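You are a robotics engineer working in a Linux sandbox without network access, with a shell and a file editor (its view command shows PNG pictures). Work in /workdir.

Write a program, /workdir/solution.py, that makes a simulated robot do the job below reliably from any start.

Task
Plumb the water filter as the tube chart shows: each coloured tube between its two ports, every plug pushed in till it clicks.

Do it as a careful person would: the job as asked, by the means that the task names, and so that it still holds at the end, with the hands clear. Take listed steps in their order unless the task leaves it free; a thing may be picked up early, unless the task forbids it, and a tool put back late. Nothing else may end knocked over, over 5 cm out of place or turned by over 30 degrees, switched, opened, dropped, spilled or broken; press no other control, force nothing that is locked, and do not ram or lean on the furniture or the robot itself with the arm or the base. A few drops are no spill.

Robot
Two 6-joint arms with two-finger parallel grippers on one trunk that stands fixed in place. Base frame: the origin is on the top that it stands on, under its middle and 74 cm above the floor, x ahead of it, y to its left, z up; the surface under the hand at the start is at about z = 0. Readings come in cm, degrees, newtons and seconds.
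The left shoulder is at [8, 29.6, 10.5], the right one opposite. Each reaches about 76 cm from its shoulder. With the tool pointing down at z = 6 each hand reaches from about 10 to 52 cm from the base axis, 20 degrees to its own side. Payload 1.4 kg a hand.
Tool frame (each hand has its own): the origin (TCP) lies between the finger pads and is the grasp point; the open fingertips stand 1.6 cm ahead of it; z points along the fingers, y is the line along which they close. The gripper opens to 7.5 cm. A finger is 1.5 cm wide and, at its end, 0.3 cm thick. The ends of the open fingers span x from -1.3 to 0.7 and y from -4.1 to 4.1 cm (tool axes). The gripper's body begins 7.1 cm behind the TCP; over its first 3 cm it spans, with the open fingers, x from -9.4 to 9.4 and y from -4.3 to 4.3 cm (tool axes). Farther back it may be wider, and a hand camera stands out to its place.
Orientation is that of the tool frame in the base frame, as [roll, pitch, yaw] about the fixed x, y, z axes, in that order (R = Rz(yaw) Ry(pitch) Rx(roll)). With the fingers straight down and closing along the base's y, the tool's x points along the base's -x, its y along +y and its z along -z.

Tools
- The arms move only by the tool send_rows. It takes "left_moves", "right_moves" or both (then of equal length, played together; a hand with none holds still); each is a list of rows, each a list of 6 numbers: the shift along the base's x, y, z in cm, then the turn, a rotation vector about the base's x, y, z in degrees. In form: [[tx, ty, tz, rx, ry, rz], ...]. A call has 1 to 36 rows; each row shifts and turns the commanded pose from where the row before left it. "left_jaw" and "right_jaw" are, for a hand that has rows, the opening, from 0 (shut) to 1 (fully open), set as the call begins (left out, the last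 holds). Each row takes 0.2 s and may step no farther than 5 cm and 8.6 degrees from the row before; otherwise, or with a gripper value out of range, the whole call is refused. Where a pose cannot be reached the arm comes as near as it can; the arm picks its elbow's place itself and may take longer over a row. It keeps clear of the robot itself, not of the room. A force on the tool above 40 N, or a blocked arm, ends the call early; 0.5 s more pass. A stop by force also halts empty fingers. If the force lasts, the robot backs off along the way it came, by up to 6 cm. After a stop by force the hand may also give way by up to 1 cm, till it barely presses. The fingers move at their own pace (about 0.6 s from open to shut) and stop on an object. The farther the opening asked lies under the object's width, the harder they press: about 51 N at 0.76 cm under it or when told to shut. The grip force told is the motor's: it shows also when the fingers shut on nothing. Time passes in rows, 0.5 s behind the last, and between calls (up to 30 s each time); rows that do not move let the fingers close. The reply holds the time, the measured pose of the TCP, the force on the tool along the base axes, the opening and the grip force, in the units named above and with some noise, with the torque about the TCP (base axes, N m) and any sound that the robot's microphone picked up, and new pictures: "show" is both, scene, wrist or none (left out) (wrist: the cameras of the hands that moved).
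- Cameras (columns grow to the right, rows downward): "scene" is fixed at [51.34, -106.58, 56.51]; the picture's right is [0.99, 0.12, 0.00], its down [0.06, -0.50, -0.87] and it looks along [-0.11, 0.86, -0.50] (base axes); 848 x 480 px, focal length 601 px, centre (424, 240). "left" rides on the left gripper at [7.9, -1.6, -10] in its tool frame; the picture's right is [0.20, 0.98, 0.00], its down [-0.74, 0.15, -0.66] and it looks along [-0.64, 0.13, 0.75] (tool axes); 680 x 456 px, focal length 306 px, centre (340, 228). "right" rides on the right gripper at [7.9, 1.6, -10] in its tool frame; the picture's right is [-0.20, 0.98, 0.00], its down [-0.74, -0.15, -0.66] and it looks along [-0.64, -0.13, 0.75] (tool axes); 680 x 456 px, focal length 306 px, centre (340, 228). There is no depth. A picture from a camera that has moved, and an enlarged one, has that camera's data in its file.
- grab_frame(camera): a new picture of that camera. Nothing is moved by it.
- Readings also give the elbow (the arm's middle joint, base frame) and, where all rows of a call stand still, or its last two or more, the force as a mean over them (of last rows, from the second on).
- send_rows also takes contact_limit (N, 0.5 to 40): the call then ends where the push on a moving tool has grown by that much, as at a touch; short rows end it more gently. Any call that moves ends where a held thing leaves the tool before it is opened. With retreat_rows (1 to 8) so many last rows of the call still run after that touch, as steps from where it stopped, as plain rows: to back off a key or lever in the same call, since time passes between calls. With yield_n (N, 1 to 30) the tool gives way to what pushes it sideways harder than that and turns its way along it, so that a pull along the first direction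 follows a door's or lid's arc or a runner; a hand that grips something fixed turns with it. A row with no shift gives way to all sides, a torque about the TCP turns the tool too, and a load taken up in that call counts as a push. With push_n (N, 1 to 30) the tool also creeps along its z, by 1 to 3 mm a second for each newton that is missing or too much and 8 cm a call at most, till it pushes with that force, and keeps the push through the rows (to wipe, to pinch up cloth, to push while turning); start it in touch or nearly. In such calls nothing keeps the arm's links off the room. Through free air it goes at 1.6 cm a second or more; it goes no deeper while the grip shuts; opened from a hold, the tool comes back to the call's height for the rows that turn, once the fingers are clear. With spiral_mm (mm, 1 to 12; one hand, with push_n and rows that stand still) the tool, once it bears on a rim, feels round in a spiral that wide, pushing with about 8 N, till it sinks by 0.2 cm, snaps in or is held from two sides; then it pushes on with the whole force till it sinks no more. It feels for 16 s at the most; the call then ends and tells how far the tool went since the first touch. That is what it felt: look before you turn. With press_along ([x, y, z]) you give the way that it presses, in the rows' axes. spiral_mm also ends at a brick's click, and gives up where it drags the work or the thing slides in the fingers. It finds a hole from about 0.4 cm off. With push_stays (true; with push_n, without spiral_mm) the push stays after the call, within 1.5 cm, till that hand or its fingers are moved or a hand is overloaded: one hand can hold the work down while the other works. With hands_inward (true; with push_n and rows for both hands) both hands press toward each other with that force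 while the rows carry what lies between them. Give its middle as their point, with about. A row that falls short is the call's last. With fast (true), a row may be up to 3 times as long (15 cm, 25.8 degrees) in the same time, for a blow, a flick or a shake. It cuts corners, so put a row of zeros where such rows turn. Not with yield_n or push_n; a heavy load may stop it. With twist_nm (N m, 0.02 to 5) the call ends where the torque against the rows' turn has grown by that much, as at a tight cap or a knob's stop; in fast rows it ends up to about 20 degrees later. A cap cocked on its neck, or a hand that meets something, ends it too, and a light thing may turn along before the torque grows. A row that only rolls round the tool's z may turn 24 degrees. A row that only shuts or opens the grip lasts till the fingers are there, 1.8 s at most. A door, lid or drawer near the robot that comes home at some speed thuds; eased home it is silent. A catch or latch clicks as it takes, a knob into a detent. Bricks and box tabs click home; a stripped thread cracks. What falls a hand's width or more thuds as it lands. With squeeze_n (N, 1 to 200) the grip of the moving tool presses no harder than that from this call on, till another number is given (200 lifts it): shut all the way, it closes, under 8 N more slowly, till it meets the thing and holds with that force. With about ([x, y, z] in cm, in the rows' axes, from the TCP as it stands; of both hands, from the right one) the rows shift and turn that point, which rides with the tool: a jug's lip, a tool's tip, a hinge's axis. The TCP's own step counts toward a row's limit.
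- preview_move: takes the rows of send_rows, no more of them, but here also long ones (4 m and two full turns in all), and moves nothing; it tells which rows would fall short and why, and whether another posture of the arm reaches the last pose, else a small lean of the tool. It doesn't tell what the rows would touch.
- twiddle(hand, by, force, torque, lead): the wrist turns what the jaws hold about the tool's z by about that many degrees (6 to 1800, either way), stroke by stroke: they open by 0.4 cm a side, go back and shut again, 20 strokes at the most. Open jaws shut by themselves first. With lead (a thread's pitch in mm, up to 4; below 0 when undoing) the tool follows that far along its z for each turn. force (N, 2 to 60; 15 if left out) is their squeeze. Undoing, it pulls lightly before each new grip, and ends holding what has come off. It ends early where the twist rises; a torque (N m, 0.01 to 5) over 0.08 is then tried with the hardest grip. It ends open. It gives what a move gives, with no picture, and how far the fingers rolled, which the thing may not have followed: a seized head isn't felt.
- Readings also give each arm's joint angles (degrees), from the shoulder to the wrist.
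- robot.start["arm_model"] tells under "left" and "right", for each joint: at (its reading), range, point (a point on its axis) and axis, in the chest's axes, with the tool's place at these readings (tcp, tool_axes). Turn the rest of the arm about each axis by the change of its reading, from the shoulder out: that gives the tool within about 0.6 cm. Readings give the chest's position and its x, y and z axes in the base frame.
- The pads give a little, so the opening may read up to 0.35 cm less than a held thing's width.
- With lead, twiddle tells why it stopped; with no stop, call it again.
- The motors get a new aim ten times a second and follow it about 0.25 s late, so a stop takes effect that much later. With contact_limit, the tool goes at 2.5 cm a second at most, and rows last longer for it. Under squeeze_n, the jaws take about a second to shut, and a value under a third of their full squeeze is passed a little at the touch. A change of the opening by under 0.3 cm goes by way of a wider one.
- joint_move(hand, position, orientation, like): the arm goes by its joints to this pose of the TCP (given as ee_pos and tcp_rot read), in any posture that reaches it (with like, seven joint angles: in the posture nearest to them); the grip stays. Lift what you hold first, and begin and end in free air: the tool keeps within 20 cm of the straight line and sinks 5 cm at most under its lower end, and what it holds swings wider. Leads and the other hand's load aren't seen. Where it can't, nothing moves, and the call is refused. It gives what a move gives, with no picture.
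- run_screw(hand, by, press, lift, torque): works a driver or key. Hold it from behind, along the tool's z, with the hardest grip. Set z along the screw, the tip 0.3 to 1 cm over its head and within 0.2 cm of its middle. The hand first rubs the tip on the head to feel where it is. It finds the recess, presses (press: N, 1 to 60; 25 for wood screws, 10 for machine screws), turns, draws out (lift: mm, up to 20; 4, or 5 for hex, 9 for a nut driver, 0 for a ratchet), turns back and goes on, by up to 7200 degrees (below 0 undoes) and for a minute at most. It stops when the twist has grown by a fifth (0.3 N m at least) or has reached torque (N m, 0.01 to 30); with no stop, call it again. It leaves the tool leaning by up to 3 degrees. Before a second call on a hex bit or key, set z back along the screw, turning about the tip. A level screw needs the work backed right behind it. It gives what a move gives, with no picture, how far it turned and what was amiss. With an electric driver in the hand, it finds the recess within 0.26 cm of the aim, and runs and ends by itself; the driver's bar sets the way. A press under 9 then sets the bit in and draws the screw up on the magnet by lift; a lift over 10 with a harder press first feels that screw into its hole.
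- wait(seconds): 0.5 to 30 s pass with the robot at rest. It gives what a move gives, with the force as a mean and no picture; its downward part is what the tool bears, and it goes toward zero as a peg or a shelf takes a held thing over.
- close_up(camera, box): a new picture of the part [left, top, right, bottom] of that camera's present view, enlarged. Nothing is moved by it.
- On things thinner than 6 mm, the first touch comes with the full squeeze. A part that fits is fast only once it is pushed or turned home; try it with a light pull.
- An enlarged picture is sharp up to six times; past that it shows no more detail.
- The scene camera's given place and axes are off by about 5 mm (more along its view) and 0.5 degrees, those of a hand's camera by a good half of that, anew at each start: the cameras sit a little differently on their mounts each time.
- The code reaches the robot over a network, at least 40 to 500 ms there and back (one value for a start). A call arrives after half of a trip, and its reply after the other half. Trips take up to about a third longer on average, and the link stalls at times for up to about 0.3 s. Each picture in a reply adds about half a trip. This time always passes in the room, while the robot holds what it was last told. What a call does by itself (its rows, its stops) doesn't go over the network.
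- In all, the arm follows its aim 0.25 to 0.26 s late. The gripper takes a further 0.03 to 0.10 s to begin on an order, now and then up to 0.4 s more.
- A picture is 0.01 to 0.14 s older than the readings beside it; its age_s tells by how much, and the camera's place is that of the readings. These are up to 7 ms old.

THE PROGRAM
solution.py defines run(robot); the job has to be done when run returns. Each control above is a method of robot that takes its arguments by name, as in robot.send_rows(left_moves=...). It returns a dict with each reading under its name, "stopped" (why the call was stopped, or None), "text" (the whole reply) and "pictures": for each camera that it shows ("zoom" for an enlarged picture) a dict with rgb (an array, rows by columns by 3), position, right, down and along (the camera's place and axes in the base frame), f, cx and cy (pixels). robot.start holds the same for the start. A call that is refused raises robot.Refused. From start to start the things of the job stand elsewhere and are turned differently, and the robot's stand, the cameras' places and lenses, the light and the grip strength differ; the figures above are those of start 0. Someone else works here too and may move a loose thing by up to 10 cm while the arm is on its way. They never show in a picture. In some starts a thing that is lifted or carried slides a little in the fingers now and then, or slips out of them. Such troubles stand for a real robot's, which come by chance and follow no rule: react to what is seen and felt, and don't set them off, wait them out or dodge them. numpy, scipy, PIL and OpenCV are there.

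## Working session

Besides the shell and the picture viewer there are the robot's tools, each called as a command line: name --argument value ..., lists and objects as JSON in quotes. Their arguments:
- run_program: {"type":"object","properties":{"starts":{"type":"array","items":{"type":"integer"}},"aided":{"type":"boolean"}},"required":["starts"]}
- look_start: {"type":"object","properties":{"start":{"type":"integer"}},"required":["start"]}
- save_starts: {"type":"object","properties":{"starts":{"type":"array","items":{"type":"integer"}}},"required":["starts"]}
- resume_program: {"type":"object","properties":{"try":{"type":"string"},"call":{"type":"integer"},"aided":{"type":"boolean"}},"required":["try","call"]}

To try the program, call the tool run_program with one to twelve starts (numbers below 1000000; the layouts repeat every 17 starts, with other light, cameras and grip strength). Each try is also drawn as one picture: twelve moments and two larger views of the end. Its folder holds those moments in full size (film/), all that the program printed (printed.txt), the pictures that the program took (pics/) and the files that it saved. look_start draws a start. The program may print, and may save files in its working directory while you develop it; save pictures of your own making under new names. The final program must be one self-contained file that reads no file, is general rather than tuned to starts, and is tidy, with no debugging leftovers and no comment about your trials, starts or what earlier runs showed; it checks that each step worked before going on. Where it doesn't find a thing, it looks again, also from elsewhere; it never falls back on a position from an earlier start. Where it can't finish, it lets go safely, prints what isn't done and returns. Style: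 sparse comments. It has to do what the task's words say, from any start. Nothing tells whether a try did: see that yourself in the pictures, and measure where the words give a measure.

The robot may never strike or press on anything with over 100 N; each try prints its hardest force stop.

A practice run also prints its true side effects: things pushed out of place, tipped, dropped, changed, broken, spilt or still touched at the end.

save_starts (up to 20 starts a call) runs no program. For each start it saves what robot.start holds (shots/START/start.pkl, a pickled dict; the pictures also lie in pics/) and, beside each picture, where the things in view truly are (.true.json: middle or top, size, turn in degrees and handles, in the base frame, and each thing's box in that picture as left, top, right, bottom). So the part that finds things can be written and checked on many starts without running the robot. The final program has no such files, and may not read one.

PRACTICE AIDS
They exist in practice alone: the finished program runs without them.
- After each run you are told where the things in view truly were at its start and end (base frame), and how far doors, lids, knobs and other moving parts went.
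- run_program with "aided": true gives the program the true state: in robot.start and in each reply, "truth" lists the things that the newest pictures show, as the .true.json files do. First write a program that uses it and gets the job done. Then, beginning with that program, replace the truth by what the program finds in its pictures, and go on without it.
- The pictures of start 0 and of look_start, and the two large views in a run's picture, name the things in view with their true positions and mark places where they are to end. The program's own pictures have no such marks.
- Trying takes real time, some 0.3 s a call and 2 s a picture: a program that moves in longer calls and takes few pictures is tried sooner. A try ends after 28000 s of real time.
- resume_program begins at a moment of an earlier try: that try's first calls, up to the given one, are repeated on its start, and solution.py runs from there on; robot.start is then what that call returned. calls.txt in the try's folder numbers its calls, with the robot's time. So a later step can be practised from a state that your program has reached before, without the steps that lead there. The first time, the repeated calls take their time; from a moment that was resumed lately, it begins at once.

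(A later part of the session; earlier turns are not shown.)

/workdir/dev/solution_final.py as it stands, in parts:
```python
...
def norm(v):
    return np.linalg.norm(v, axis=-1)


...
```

View /workdir/runs/042_start197/film.png

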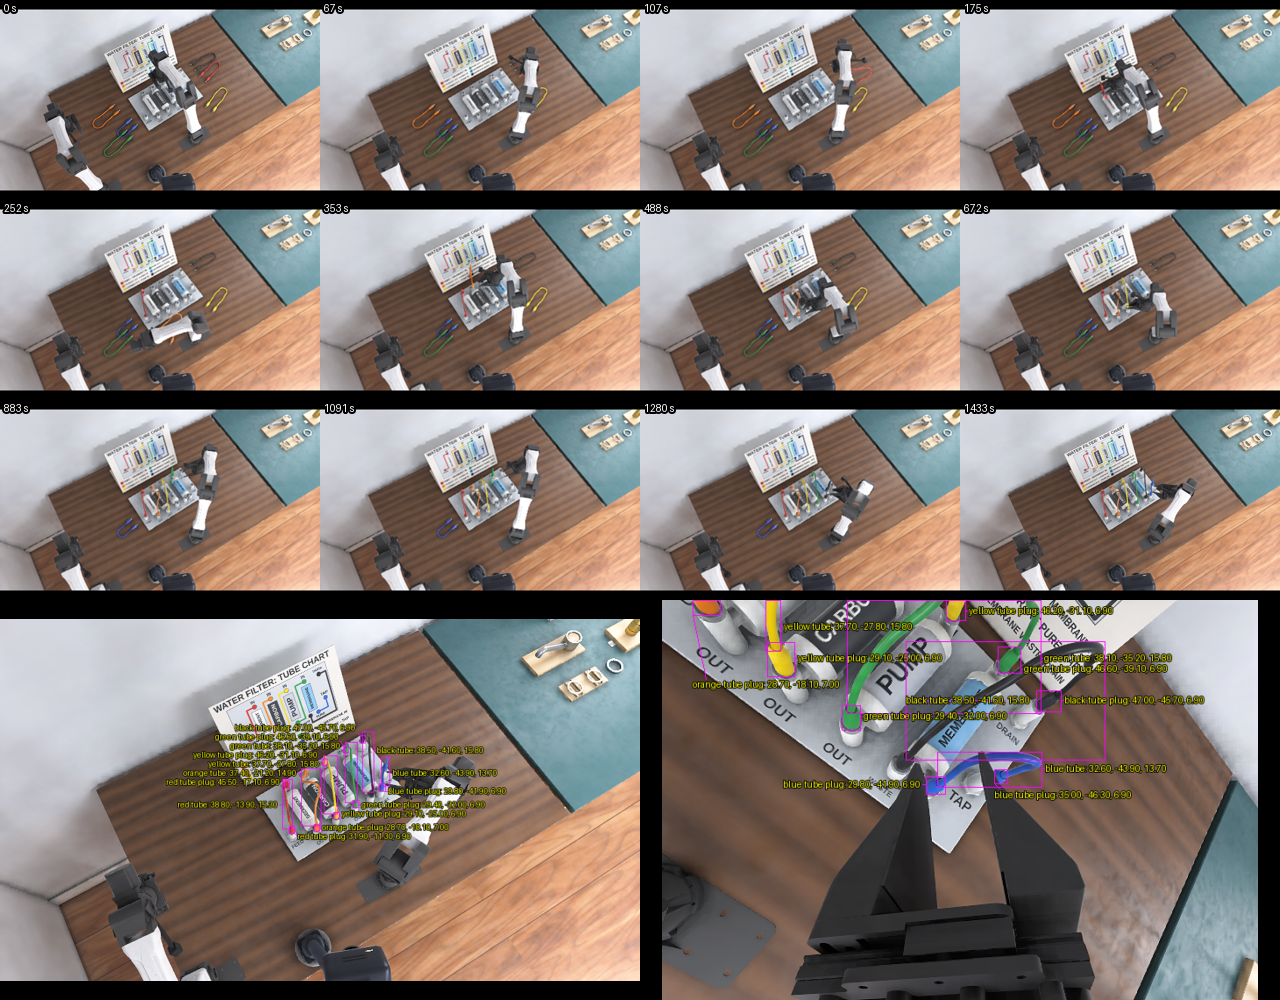

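View /workdir/pics/ends042.png

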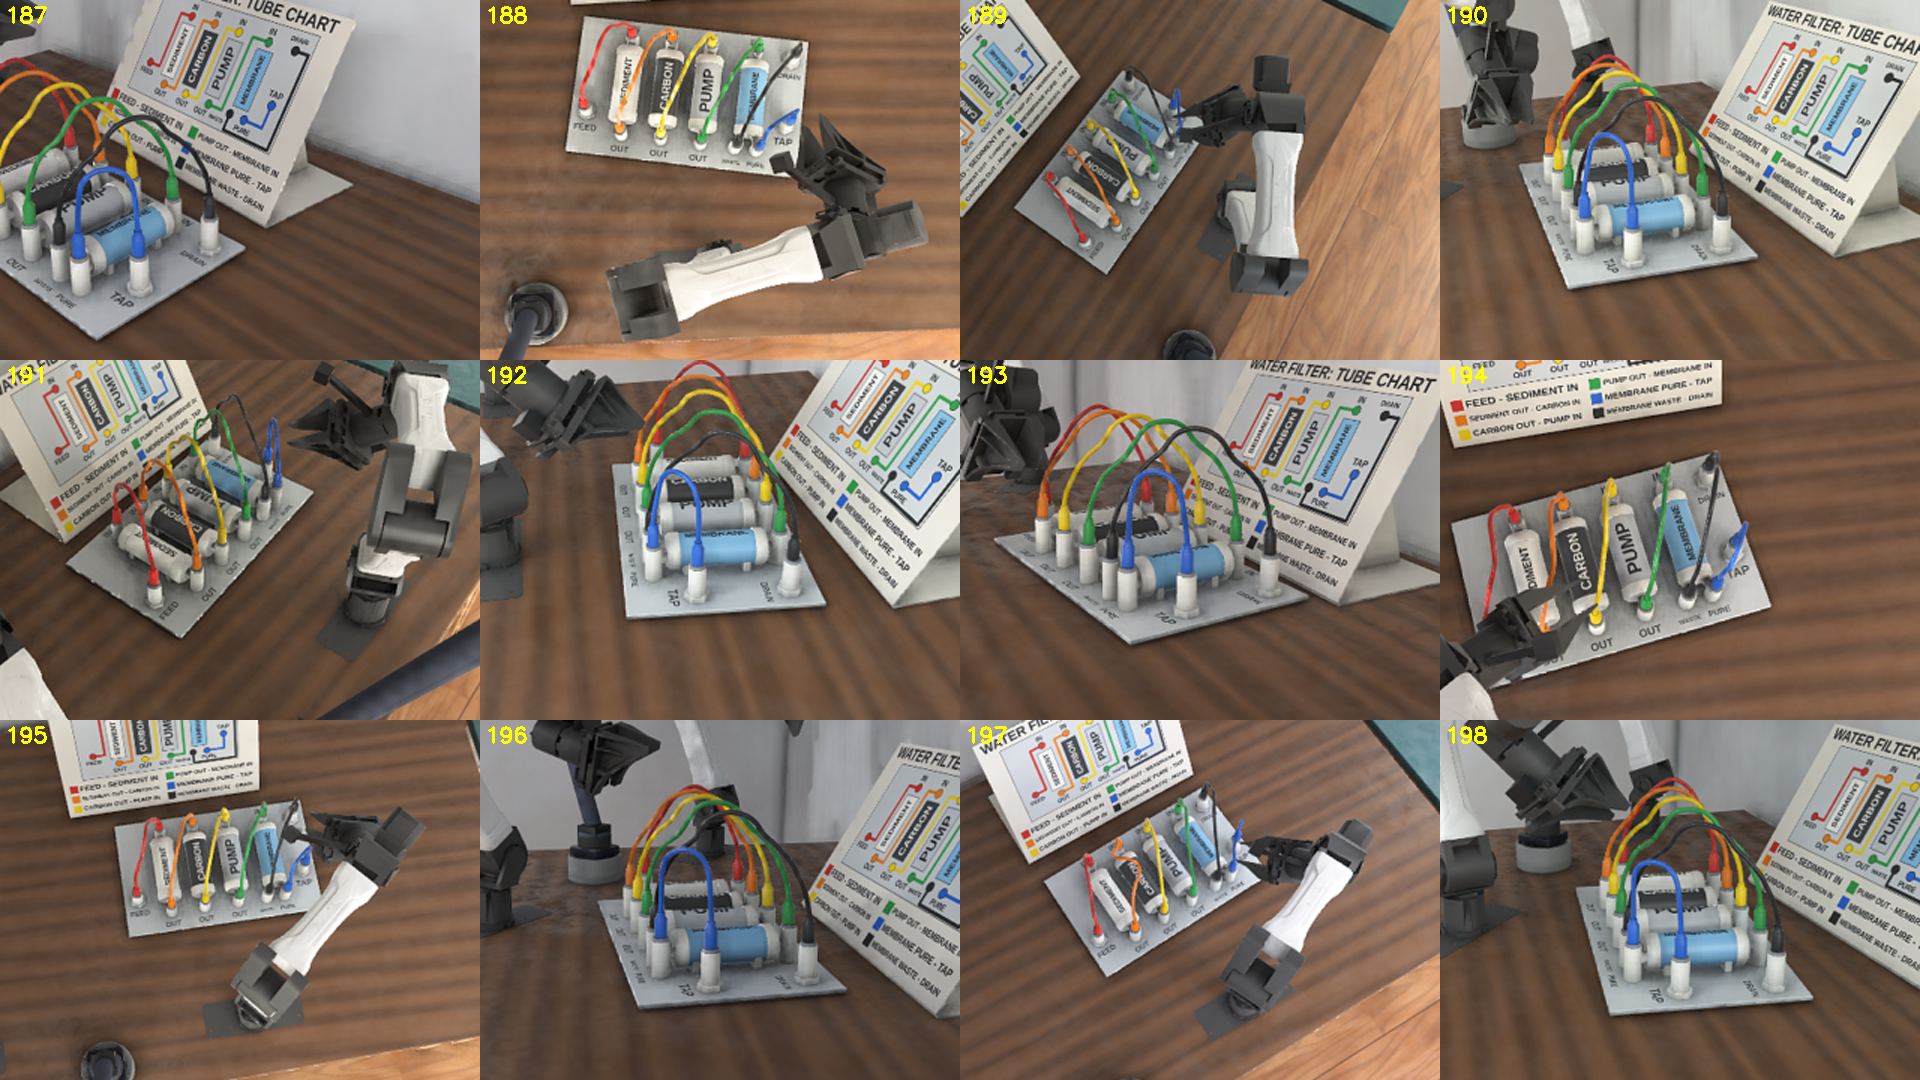

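View /workdir/pics/last042.png

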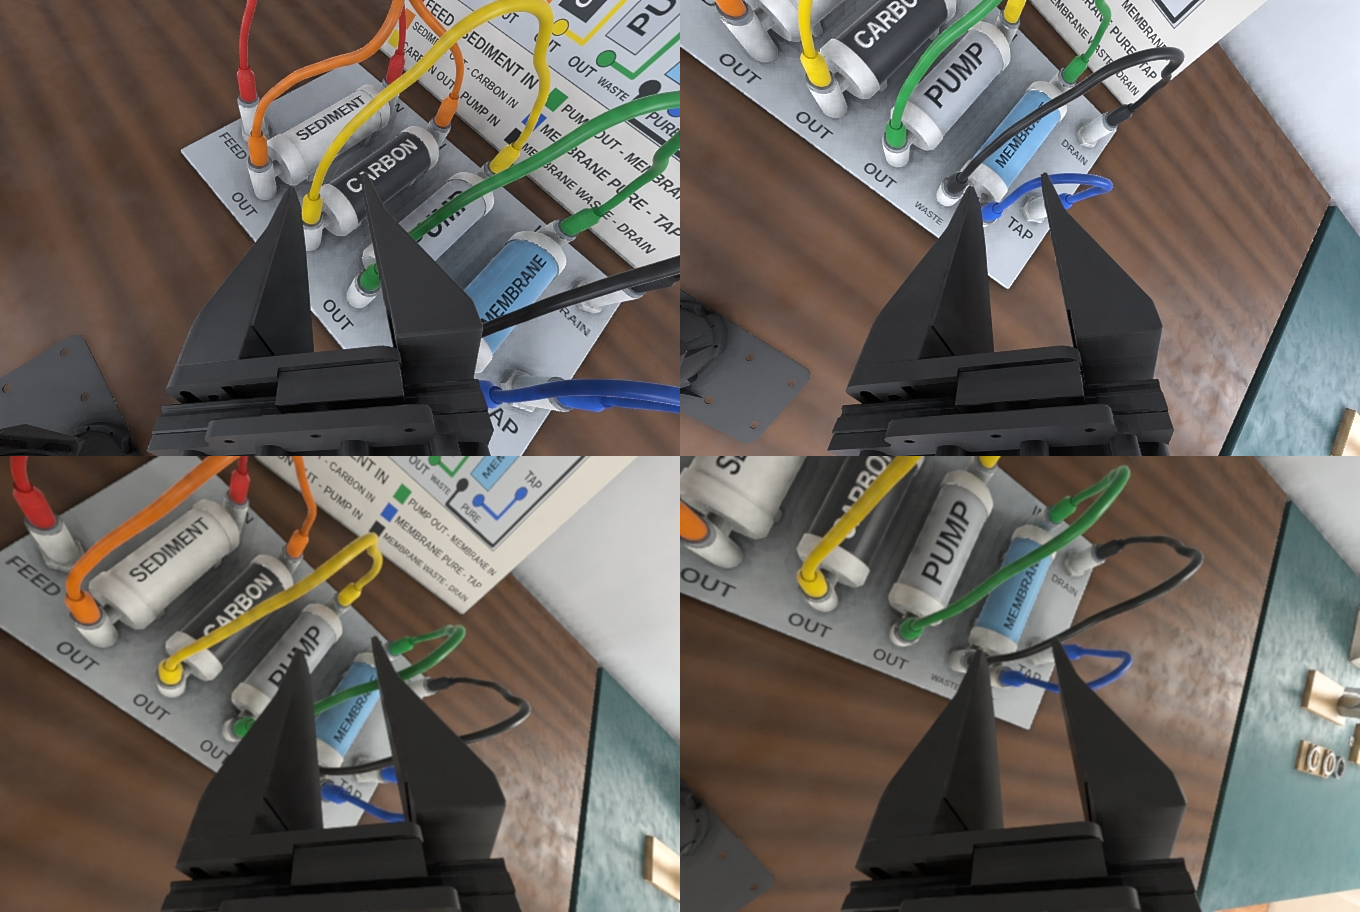

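run_program --starts '[199,200,201,202,203]' --aided false

```text
start 199: the program ran to its end; ended at 877 s after 416 calls; force stops 0; side effects: none; picture: runs/043_start199/film.png
truly, at the start (base frame, cm): red tube middle [38.8, -61.3, 0.4]; red tube plug middle [35.1, -52.9, 0.8], turned 11.0 degrees; red tube plug middle [39.4, -52.2, 0.8], turned -171.0 degrees; orange tube middle [44.9, 11.9, 0.4]; orange tube plug middle [46.3, 1.9, 0.8], turned -168.0 degrees; orange tube plug middle [51.1, 3.9, 0.8], turned 34.0 degrees; yellow tube middle [13.8, -53.3, 0.4]; yellow tube plug middle [17.7, -44.0, 0.8], turned 168.0 degrees; green tube middle [20.3, 8.1, 0.4]; green tube plug middle [19.3, -2.1, 0.8], turned -176.0 degrees; green tube plug middle [24.5, -1.3, 0.8], turned 15.0 degrees; blue tube middle [32.7, 4.4, 0.5]; blue tube plug middle [32.5, -2.9, 0.8], turned -164.0 degrees; blue tube plug middle [37.4, -1.1, 0.8], turned 24.0 degrees; black tube middle [50.6, -62.3, 0.6]; black tube plug middle [51.0, -52.4, 0.8], turned -57.0 degrees
truly, at the end (base frame, cm): red tube middle [39.4, -13.7, 15.3]; red tube plug middle [45.9, -17.4, 6.9], turned 77.0 degrees; red tube plug middle [32.8, -10.4, 6.9], turned 95.0 degrees; orange tube middle [37.4, -20.3, 15.8]; orange tube plug middle [29.1, -16.9, 6.9], turned -102.0 degrees; orange tube plug middle [45.7, -24.4, 6.9], turned -106.0 degrees; yellow tube middle [37.2, -27.2, 15.7]; yellow tube plug middle [45.4, -31.4, 6.9], turned 84.0 degrees; yellow tube plug middle [28.8, -23.8, 6.9], turned 75.0 degrees; green tube middle [36.9, -34.8, 15.8]; green tube plug middle [28.5, -30.8, 6.9], turned -123.0 degrees; green tube plug middle [45.1, -39.4, 6.9], turned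 -122.0 degrees; blue tube middle [30.8, -43.0, 13.7]; blue tube plug middle [28.1, -40.7, 6.9], turned -152.0 degrees; blue tube plug middle [32.9, -45.6, 6.9], turned -145.0 degrees; black tube middle [36.5, -41.6, 15.8]
All tubes are plugged in.

start 200: the program ran to its end; ended at 971 s after 437 calls; force stops 0; side effects: none; picture: runs/043_start200/film.png
truly, at the start (base frame, cm): red tube middle [63.1, -38.7, 0.4]; red tube plug middle [54.7, -34.6, 0.8], turned 52.0 degrees; red tube plug middle [58.3, -30.8, 0.8], turned -137.0 degrees; orange tube middle [18.4, 19.4, 0.4]; orange tube plug middle [27.1, 14.4, 0.8], turned 56.0 degrees; yellow tube middle [47.0, -40.4, 0.4]; yellow tube plug middle [36.9, -41.6, 0.8], turned 87.0 degrees; yellow tube plug middle [37.7, -36.4, 0.8], turned -102.0 degrees; green tube middle [-2.3, -7.0, 0.4]; green tube plug middle [5.9, -13.1, 0.8], turned -117.0 degrees; green tube plug middle [7.8, -8.3, 0.8], turned 74.0 degrees; blue tube middle [12.0, 11.4, 0.5]; blue tube plug middle [14.4, 4.5, 0.8], turned -143.0 degrees; blue tube plug middle [18.4, 7.9, 0.8], turned 44.0 degrees; black tube middle [71.5, -30.5, 0.4]; black tube plug middle [62.8, -25.1, 0.8], turned 48.0 degrees
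truly, at the end (base frame, cm): red tube middle [31.7, -1.5, 15.2]; red tube plug middle [24.4, -3.7, 6.9], turned -11.0 degrees; red tube plug middle [38.6, 1.2, 6.9], turned -26.0 degrees; orange tube middle [35.3, -7.6, 15.7]; orange tube plug middle [43.5, -3.8, 6.9], turned 146.0 degrees; orange tube plug middle [26.7, -10.8, 6.9], turned 156.0 degrees; yellow tube middle [40.3, -12.5, 15.7]; yellow tube plug middle [31.6, -15.8, 6.9], turned -32.0 degrees; yellow tube plug middle [48.5, -8.7, 6.9], turned -38.0 degrees; green tube middle [45.6, -17.8, 15.8]; green tube plug middle [54.1, -14.4, 6.9], turned 134.0 degrees; green tube plug middle [36.6, -20.7, 6.9], turned 135.0 degrees; blue tube middle [47.0, -27.4, 13.7]; blue tube plug middle [43.6, -27.7, 6.9], turned -112.0 degrees; blue tube plug middle [50.4, -27.5, 6.9], turned -111.0 degrees; black tube middle [50.1, -22.4, 15.8]
All tubes are plugged in.

start 201: the program ran to its end; ended at 1230 s after 535 calls; force stops 0; side effects: none; picture: runs/043_start201/film.png
truly, at the start (base frame, cm): red tube middle [36.3, -66.6, 0.4]; red tube plug middle [33.5, -57.7, 0.8], turned 6.0 degrees; red tube plug middle [38.7, -57.6, 0.8], turned 177.0 degrees; orange tube middle [51.8, 9.5, 0.4]; orange tube plug middle [46.6, 0.9, 0.8], turned 154.0 degrees; orange tube plug middle [51.6, -0.5, 0.8], turned -5.0 degrees; yellow tube middle [22.5, -64.1, 0.4]; yellow tube plug middle [17.3, -55.5, 0.8], turned 21.0 degrees; yellow tube plug middle [22.4, -54.0, 0.8], turned -169.0 degrees; green tube middle [21.2, 12.3, 0.4]; green tube plug middle [22.6, 2.2, 0.8], turned -163.0 degrees; green tube plug middle [27.4, 4.2, 0.8], turned 29.0 degrees; blue tube middle [37.2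, 7.3, 0.5]; blue tube plug middle [37.4, 0.0, 0.8], turned -162.0 degrees; blue tube plug middle [42.2, 2.0, 0.8], turned 26.0 degrees; black tube middle [44.7, -67.0, 0.4]
truly, at the end (base frame, cm): red tube middle [35.8, -12.7, 15.3]; red tube plug middle [42.1, -16.8, 6.9], turned 67.0 degrees; red tube plug middle [29.5, -8.8, 6.9], turned 100.0 degrees; orange tube middle [33.4, -19.1, 15.7]; orange tube plug middle [25.3, -15.0, 6.9], turned -93.0 degrees; orange tube plug middle [41.3, -23.7, 6.9], turned -94.0 degrees; yellow tube middle [32.7, -26.0, 15.7]; yellow tube plug middle [40.5, -30.7, 6.9], turned 89.0 degrees; yellow tube plug middle [24.5, -21.9, 6.9], turned 83.0 degrees; green tube middle [31.7, -33.6, 15.8]; green tube plug middle [23.8, -28.9, 6.9], turned -105.0 degrees; green tube plug middle [39.7, -38.7, 6.9], turned -127.0 degrees; blue tube middle [25.0, -41.2, 13.7]; blue tube plug middle [22.6, -38.7, 6.9], turned -156.0 degrees; blue tube plug middle [27.0, -43.9, 6.9], turned -164.0 degrees; black tube middle [31.2, -39.8, 15.8]
orange tube: the hand was stopped
orange tube: the fingers missed its plug
green tube: its plug is too far askew in the fingers
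green tube: the fingers closed behind its plug
All tubes are plugged in.

start 202: the program ran to its end; ended at 844 s after 427 calls; force stops 0; side effects: none; picture: runs/043_start202/film.png
truly, at the start (base frame, cm): red tube middle [36.7, -67.0, 0.4]; red tube plug middle [33.5, -58.3, 0.8], turned 8.0 degrees; red tube plug middle [38.7, -57.9, 0.8], turned 179.0 degrees; orange tube middle [53.9, 9.9, 0.4]; orange tube plug middle [50.4, 0.5, 0.8], turned 164.0 degrees; orange tube plug middle [55.5, -0.1, 0.8], turned 5.0 degrees; yellow tube middle [13.3, -51.9, 0.4]; yellow tube plug middle [15.5, -42.0, 0.8], turned -23.0 degrees; yellow tube plug middle [20.1, -44.5, 0.8], turned 148.0 degrees; green tube middle [19.4, 8.4, 0.4]; green tube plug middle [19.7, -1.9, 0.8], turned -169.0 degrees; green tube plug middle [24.7, -0.4, 0.8], turned 23.0 degrees; blue tube middle [35.1, 4.9, 0.5]; blue tube plug middle [36.6, -2.3, 0.8], turned -151.0 degrees; blue tube plug middle [41.0, 0.5, 0.8], turned 37.0 degrees; black tube middle [49.9, -66.3, 0.4]
truly, at the end (base frame, cm): red tube middle [39.8, -14.4, 15.3]; red tube plug middle [46.5, -17.8, 6.9], turned 81.0 degrees; red tube plug middle [33.0, -11.5, 6.9], turned 84.0 degrees; orange tube middle [38.2, -21.2, 15.8]; orange tube plug middle [29.6, -18.2, 6.9], turned -100.0 degrees; orange tube plug middle [46.6, -24.8, 6.9], turned -106.0 degrees; yellow tube middle [38.4, -28.1, 15.7]; yellow tube plug middle [46.8, -31.8, 6.9], turned 76.0 degrees; yellow tube plug middle [29.8, -25.2, 6.9], turned 61.0 degrees; green tube middle [38.5, -35.7, 15.8]; green tube plug middle [29.9, -32.2, 6.9], turned -130.0 degrees; green tube plug middle [46.9, -39.8, 6.9], turned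 -128.0 degrees; blue tube middle [32.8, -44.2, 13.7]; blue tube plug middle [30.0, -42.1, 6.9], turned -148.0 degrees; blue tube plug middle [35.1, -46.7, 6.9], turned -144.0 degrees; black tube middle [38.7, -42.0, 15.8]
All tubes are plugged in.

start 203: the program ran to its end; ended at 822 s after 417 calls; force stops 0; side effects: none; picture: runs/043_start203/film.png
truly, at the start (base frame, cm): red tube middle [34.3, -63.3, 0.4]; red tube plug middle [35.6, -54.0, 0.8], turned -20.0 degrees; red tube plug middle [40.3, -56.2, 0.8], turned 152.0 degrees; orange tube middle [46.9, 10.8, 0.4]; orange tube plug middle [46.3, 0.8, 0.8], turned -179.0 degrees; orange tube plug middle [51.4, 1.8, 0.8], turned 22.0 degrees; yellow tube middle [21.7, -65.0, 0.4]; yellow tube plug middle [17.2, -55.9, 0.8], turned 16.0 degrees; yellow tube plug middle [22.3, -54.9, 0.8], turned -173.0 degrees; green tube middle [27.0, 13.0, 0.4]; blue tube middle [40.7, 7.2, 0.5]; blue tube plug middle [42.3, 0.1, 0.8], turned -4.0 degrees; black tube middle [50.4, -66.2, 0.4]; black tube plug middle [45.7, -57.1, 0.8], turned 17.0 degrees; black tube plug middle [50.8, -55.9, 0.8], turned -172.0 degrees; water filter unit middle [34.9, -28.4, 3.0], turned -85.0 degrees
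truly, at the end (base frame, cm): red tube middle [35.5, -13.8, 15.3]; red tube plug middle [42.4, -16.7, 6.9], turned 88.0 degrees; red tube plug middle [28.5, -11.3, 6.9], turned 105.0 degrees; orange tube middle [34.4, -20.6, 15.8]; orange tube plug middle [25.6, -18.1, 6.9], turned -104.0 degrees; orange tube plug middle [43.0, -23.6, 6.9], turned -108.0 degrees; yellow tube middle [35.0, -27.6, 15.7]; yellow tube plug middle [43.6, -30.6, 6.9], turned 66.0 degrees; yellow tube plug middle [26.2, -25.1, 6.9], turned 71.0 degrees; green tube middle [35.7, -35.0, 15.8]; green tube plug middle [26.8, -32.1, 6.9], turned -134.0 degrees; green tube plug middle [44.3, -38.6, 6.9], turned -126.0 degrees; blue tube middle [30.5, -43.9, 13.7]; blue tube plug middle [27.6, -41.9, 6.9], turned -156.0 degrees; blue tube plug middle [32.9, -46.2, 6.9], turned -150.0 degrees; black tube middle [36.3, -41.3, 15.8]
All tubes are plugged in.
```

```bash
cd /workdir; cmp solution.py dev/solution_final.py && cmp solution.py runs/043_start203/solution.py && echo same; python3 - <<'E'
import cv2,glob,numpy as np
ims=[]
for r,s,k in [('043',s,-1) for s in range(199,204)]+[('042',189,-2)]:
    f=sorted(glob.glob(f'runs/{r}_start{s}/pics/*_right.png'),key=lambda f:int(f.split('/')[-1].split('_')[0]))[k]
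    im=cv2.resize(cv2.imread(f),None,fx=.85,fy=.85); cv2.putText(im,str(s),(5,22),0,.7,(0,255,255),2); ims.append(im)
cv2.imwrite('pics/last043.png',np.vstack([np.hstack(ims[k:k+3]) for k in (0,3)]))
a=np.array([[28.4,-18.1],[45.1,-10.8]]); b=np.array([[25.6,-19.9],[43.3,-15.3]])
ang=lambda p:np.degrees(np.arctan2(*(p[1]-p[0])[::-1]))
print('198 against 130 (same layout):',np.linalg.norm(a.mean(0)-b.mean(0)),ang(a)-ang(b))
E
```

```text
same
198 against 130 (same layout): 3.9003204996512775 9.043225303026752
```

View /workdir/pics/last043.png

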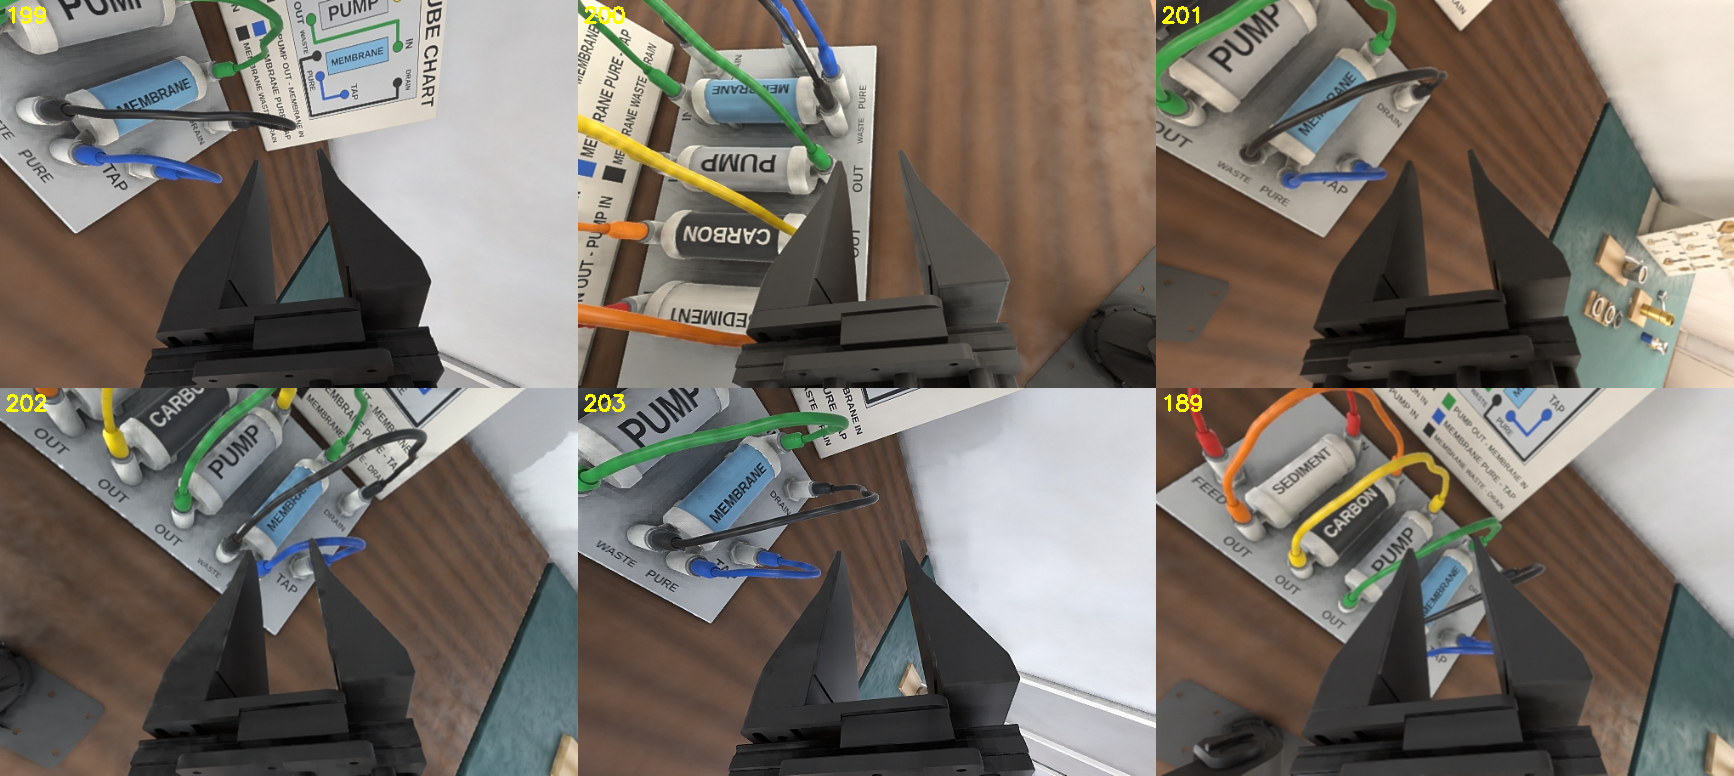

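View /workdir/runs/042_start198/film.png

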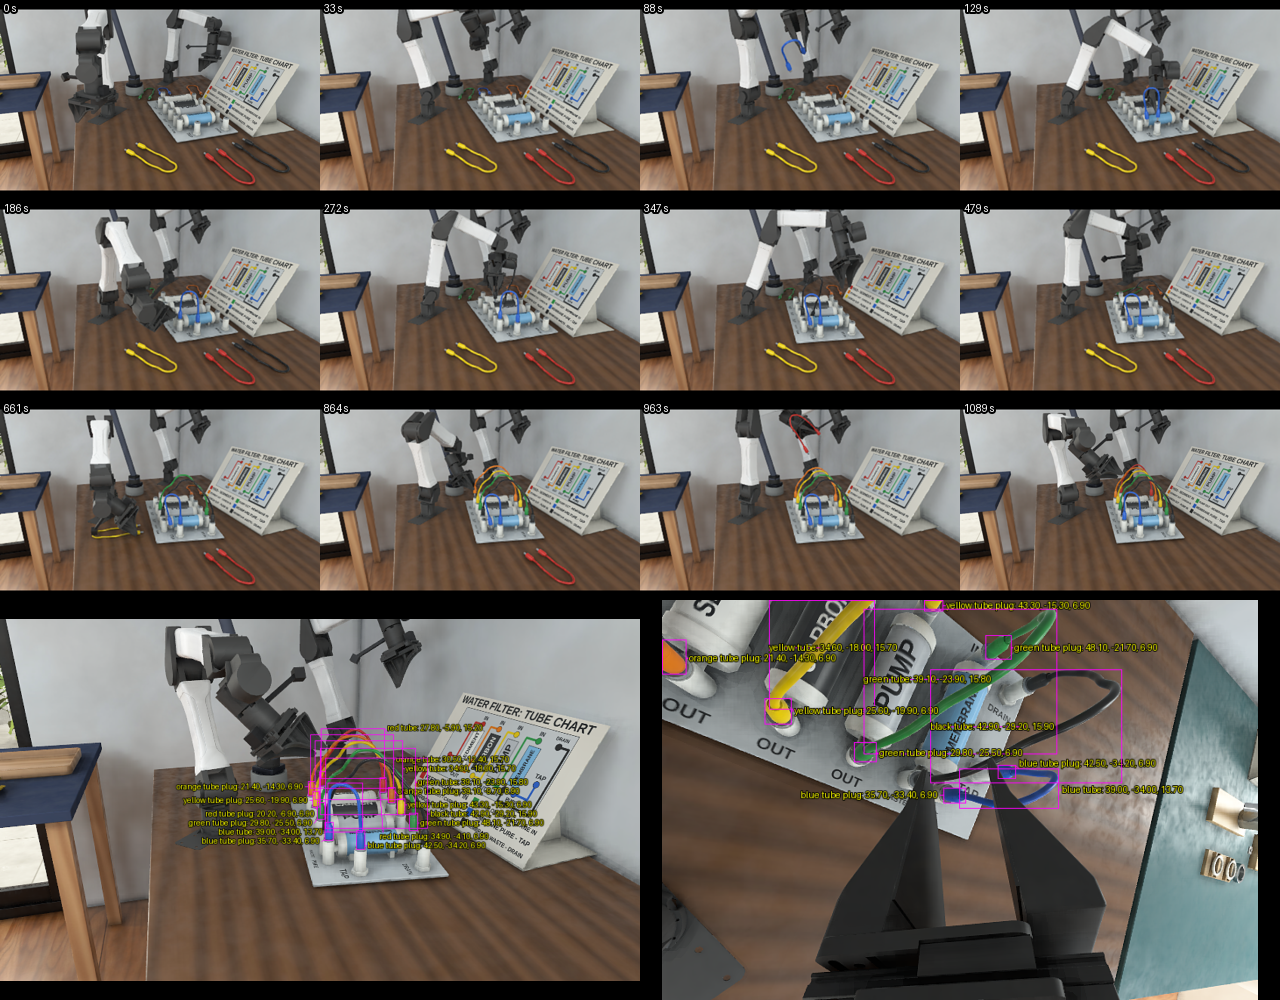

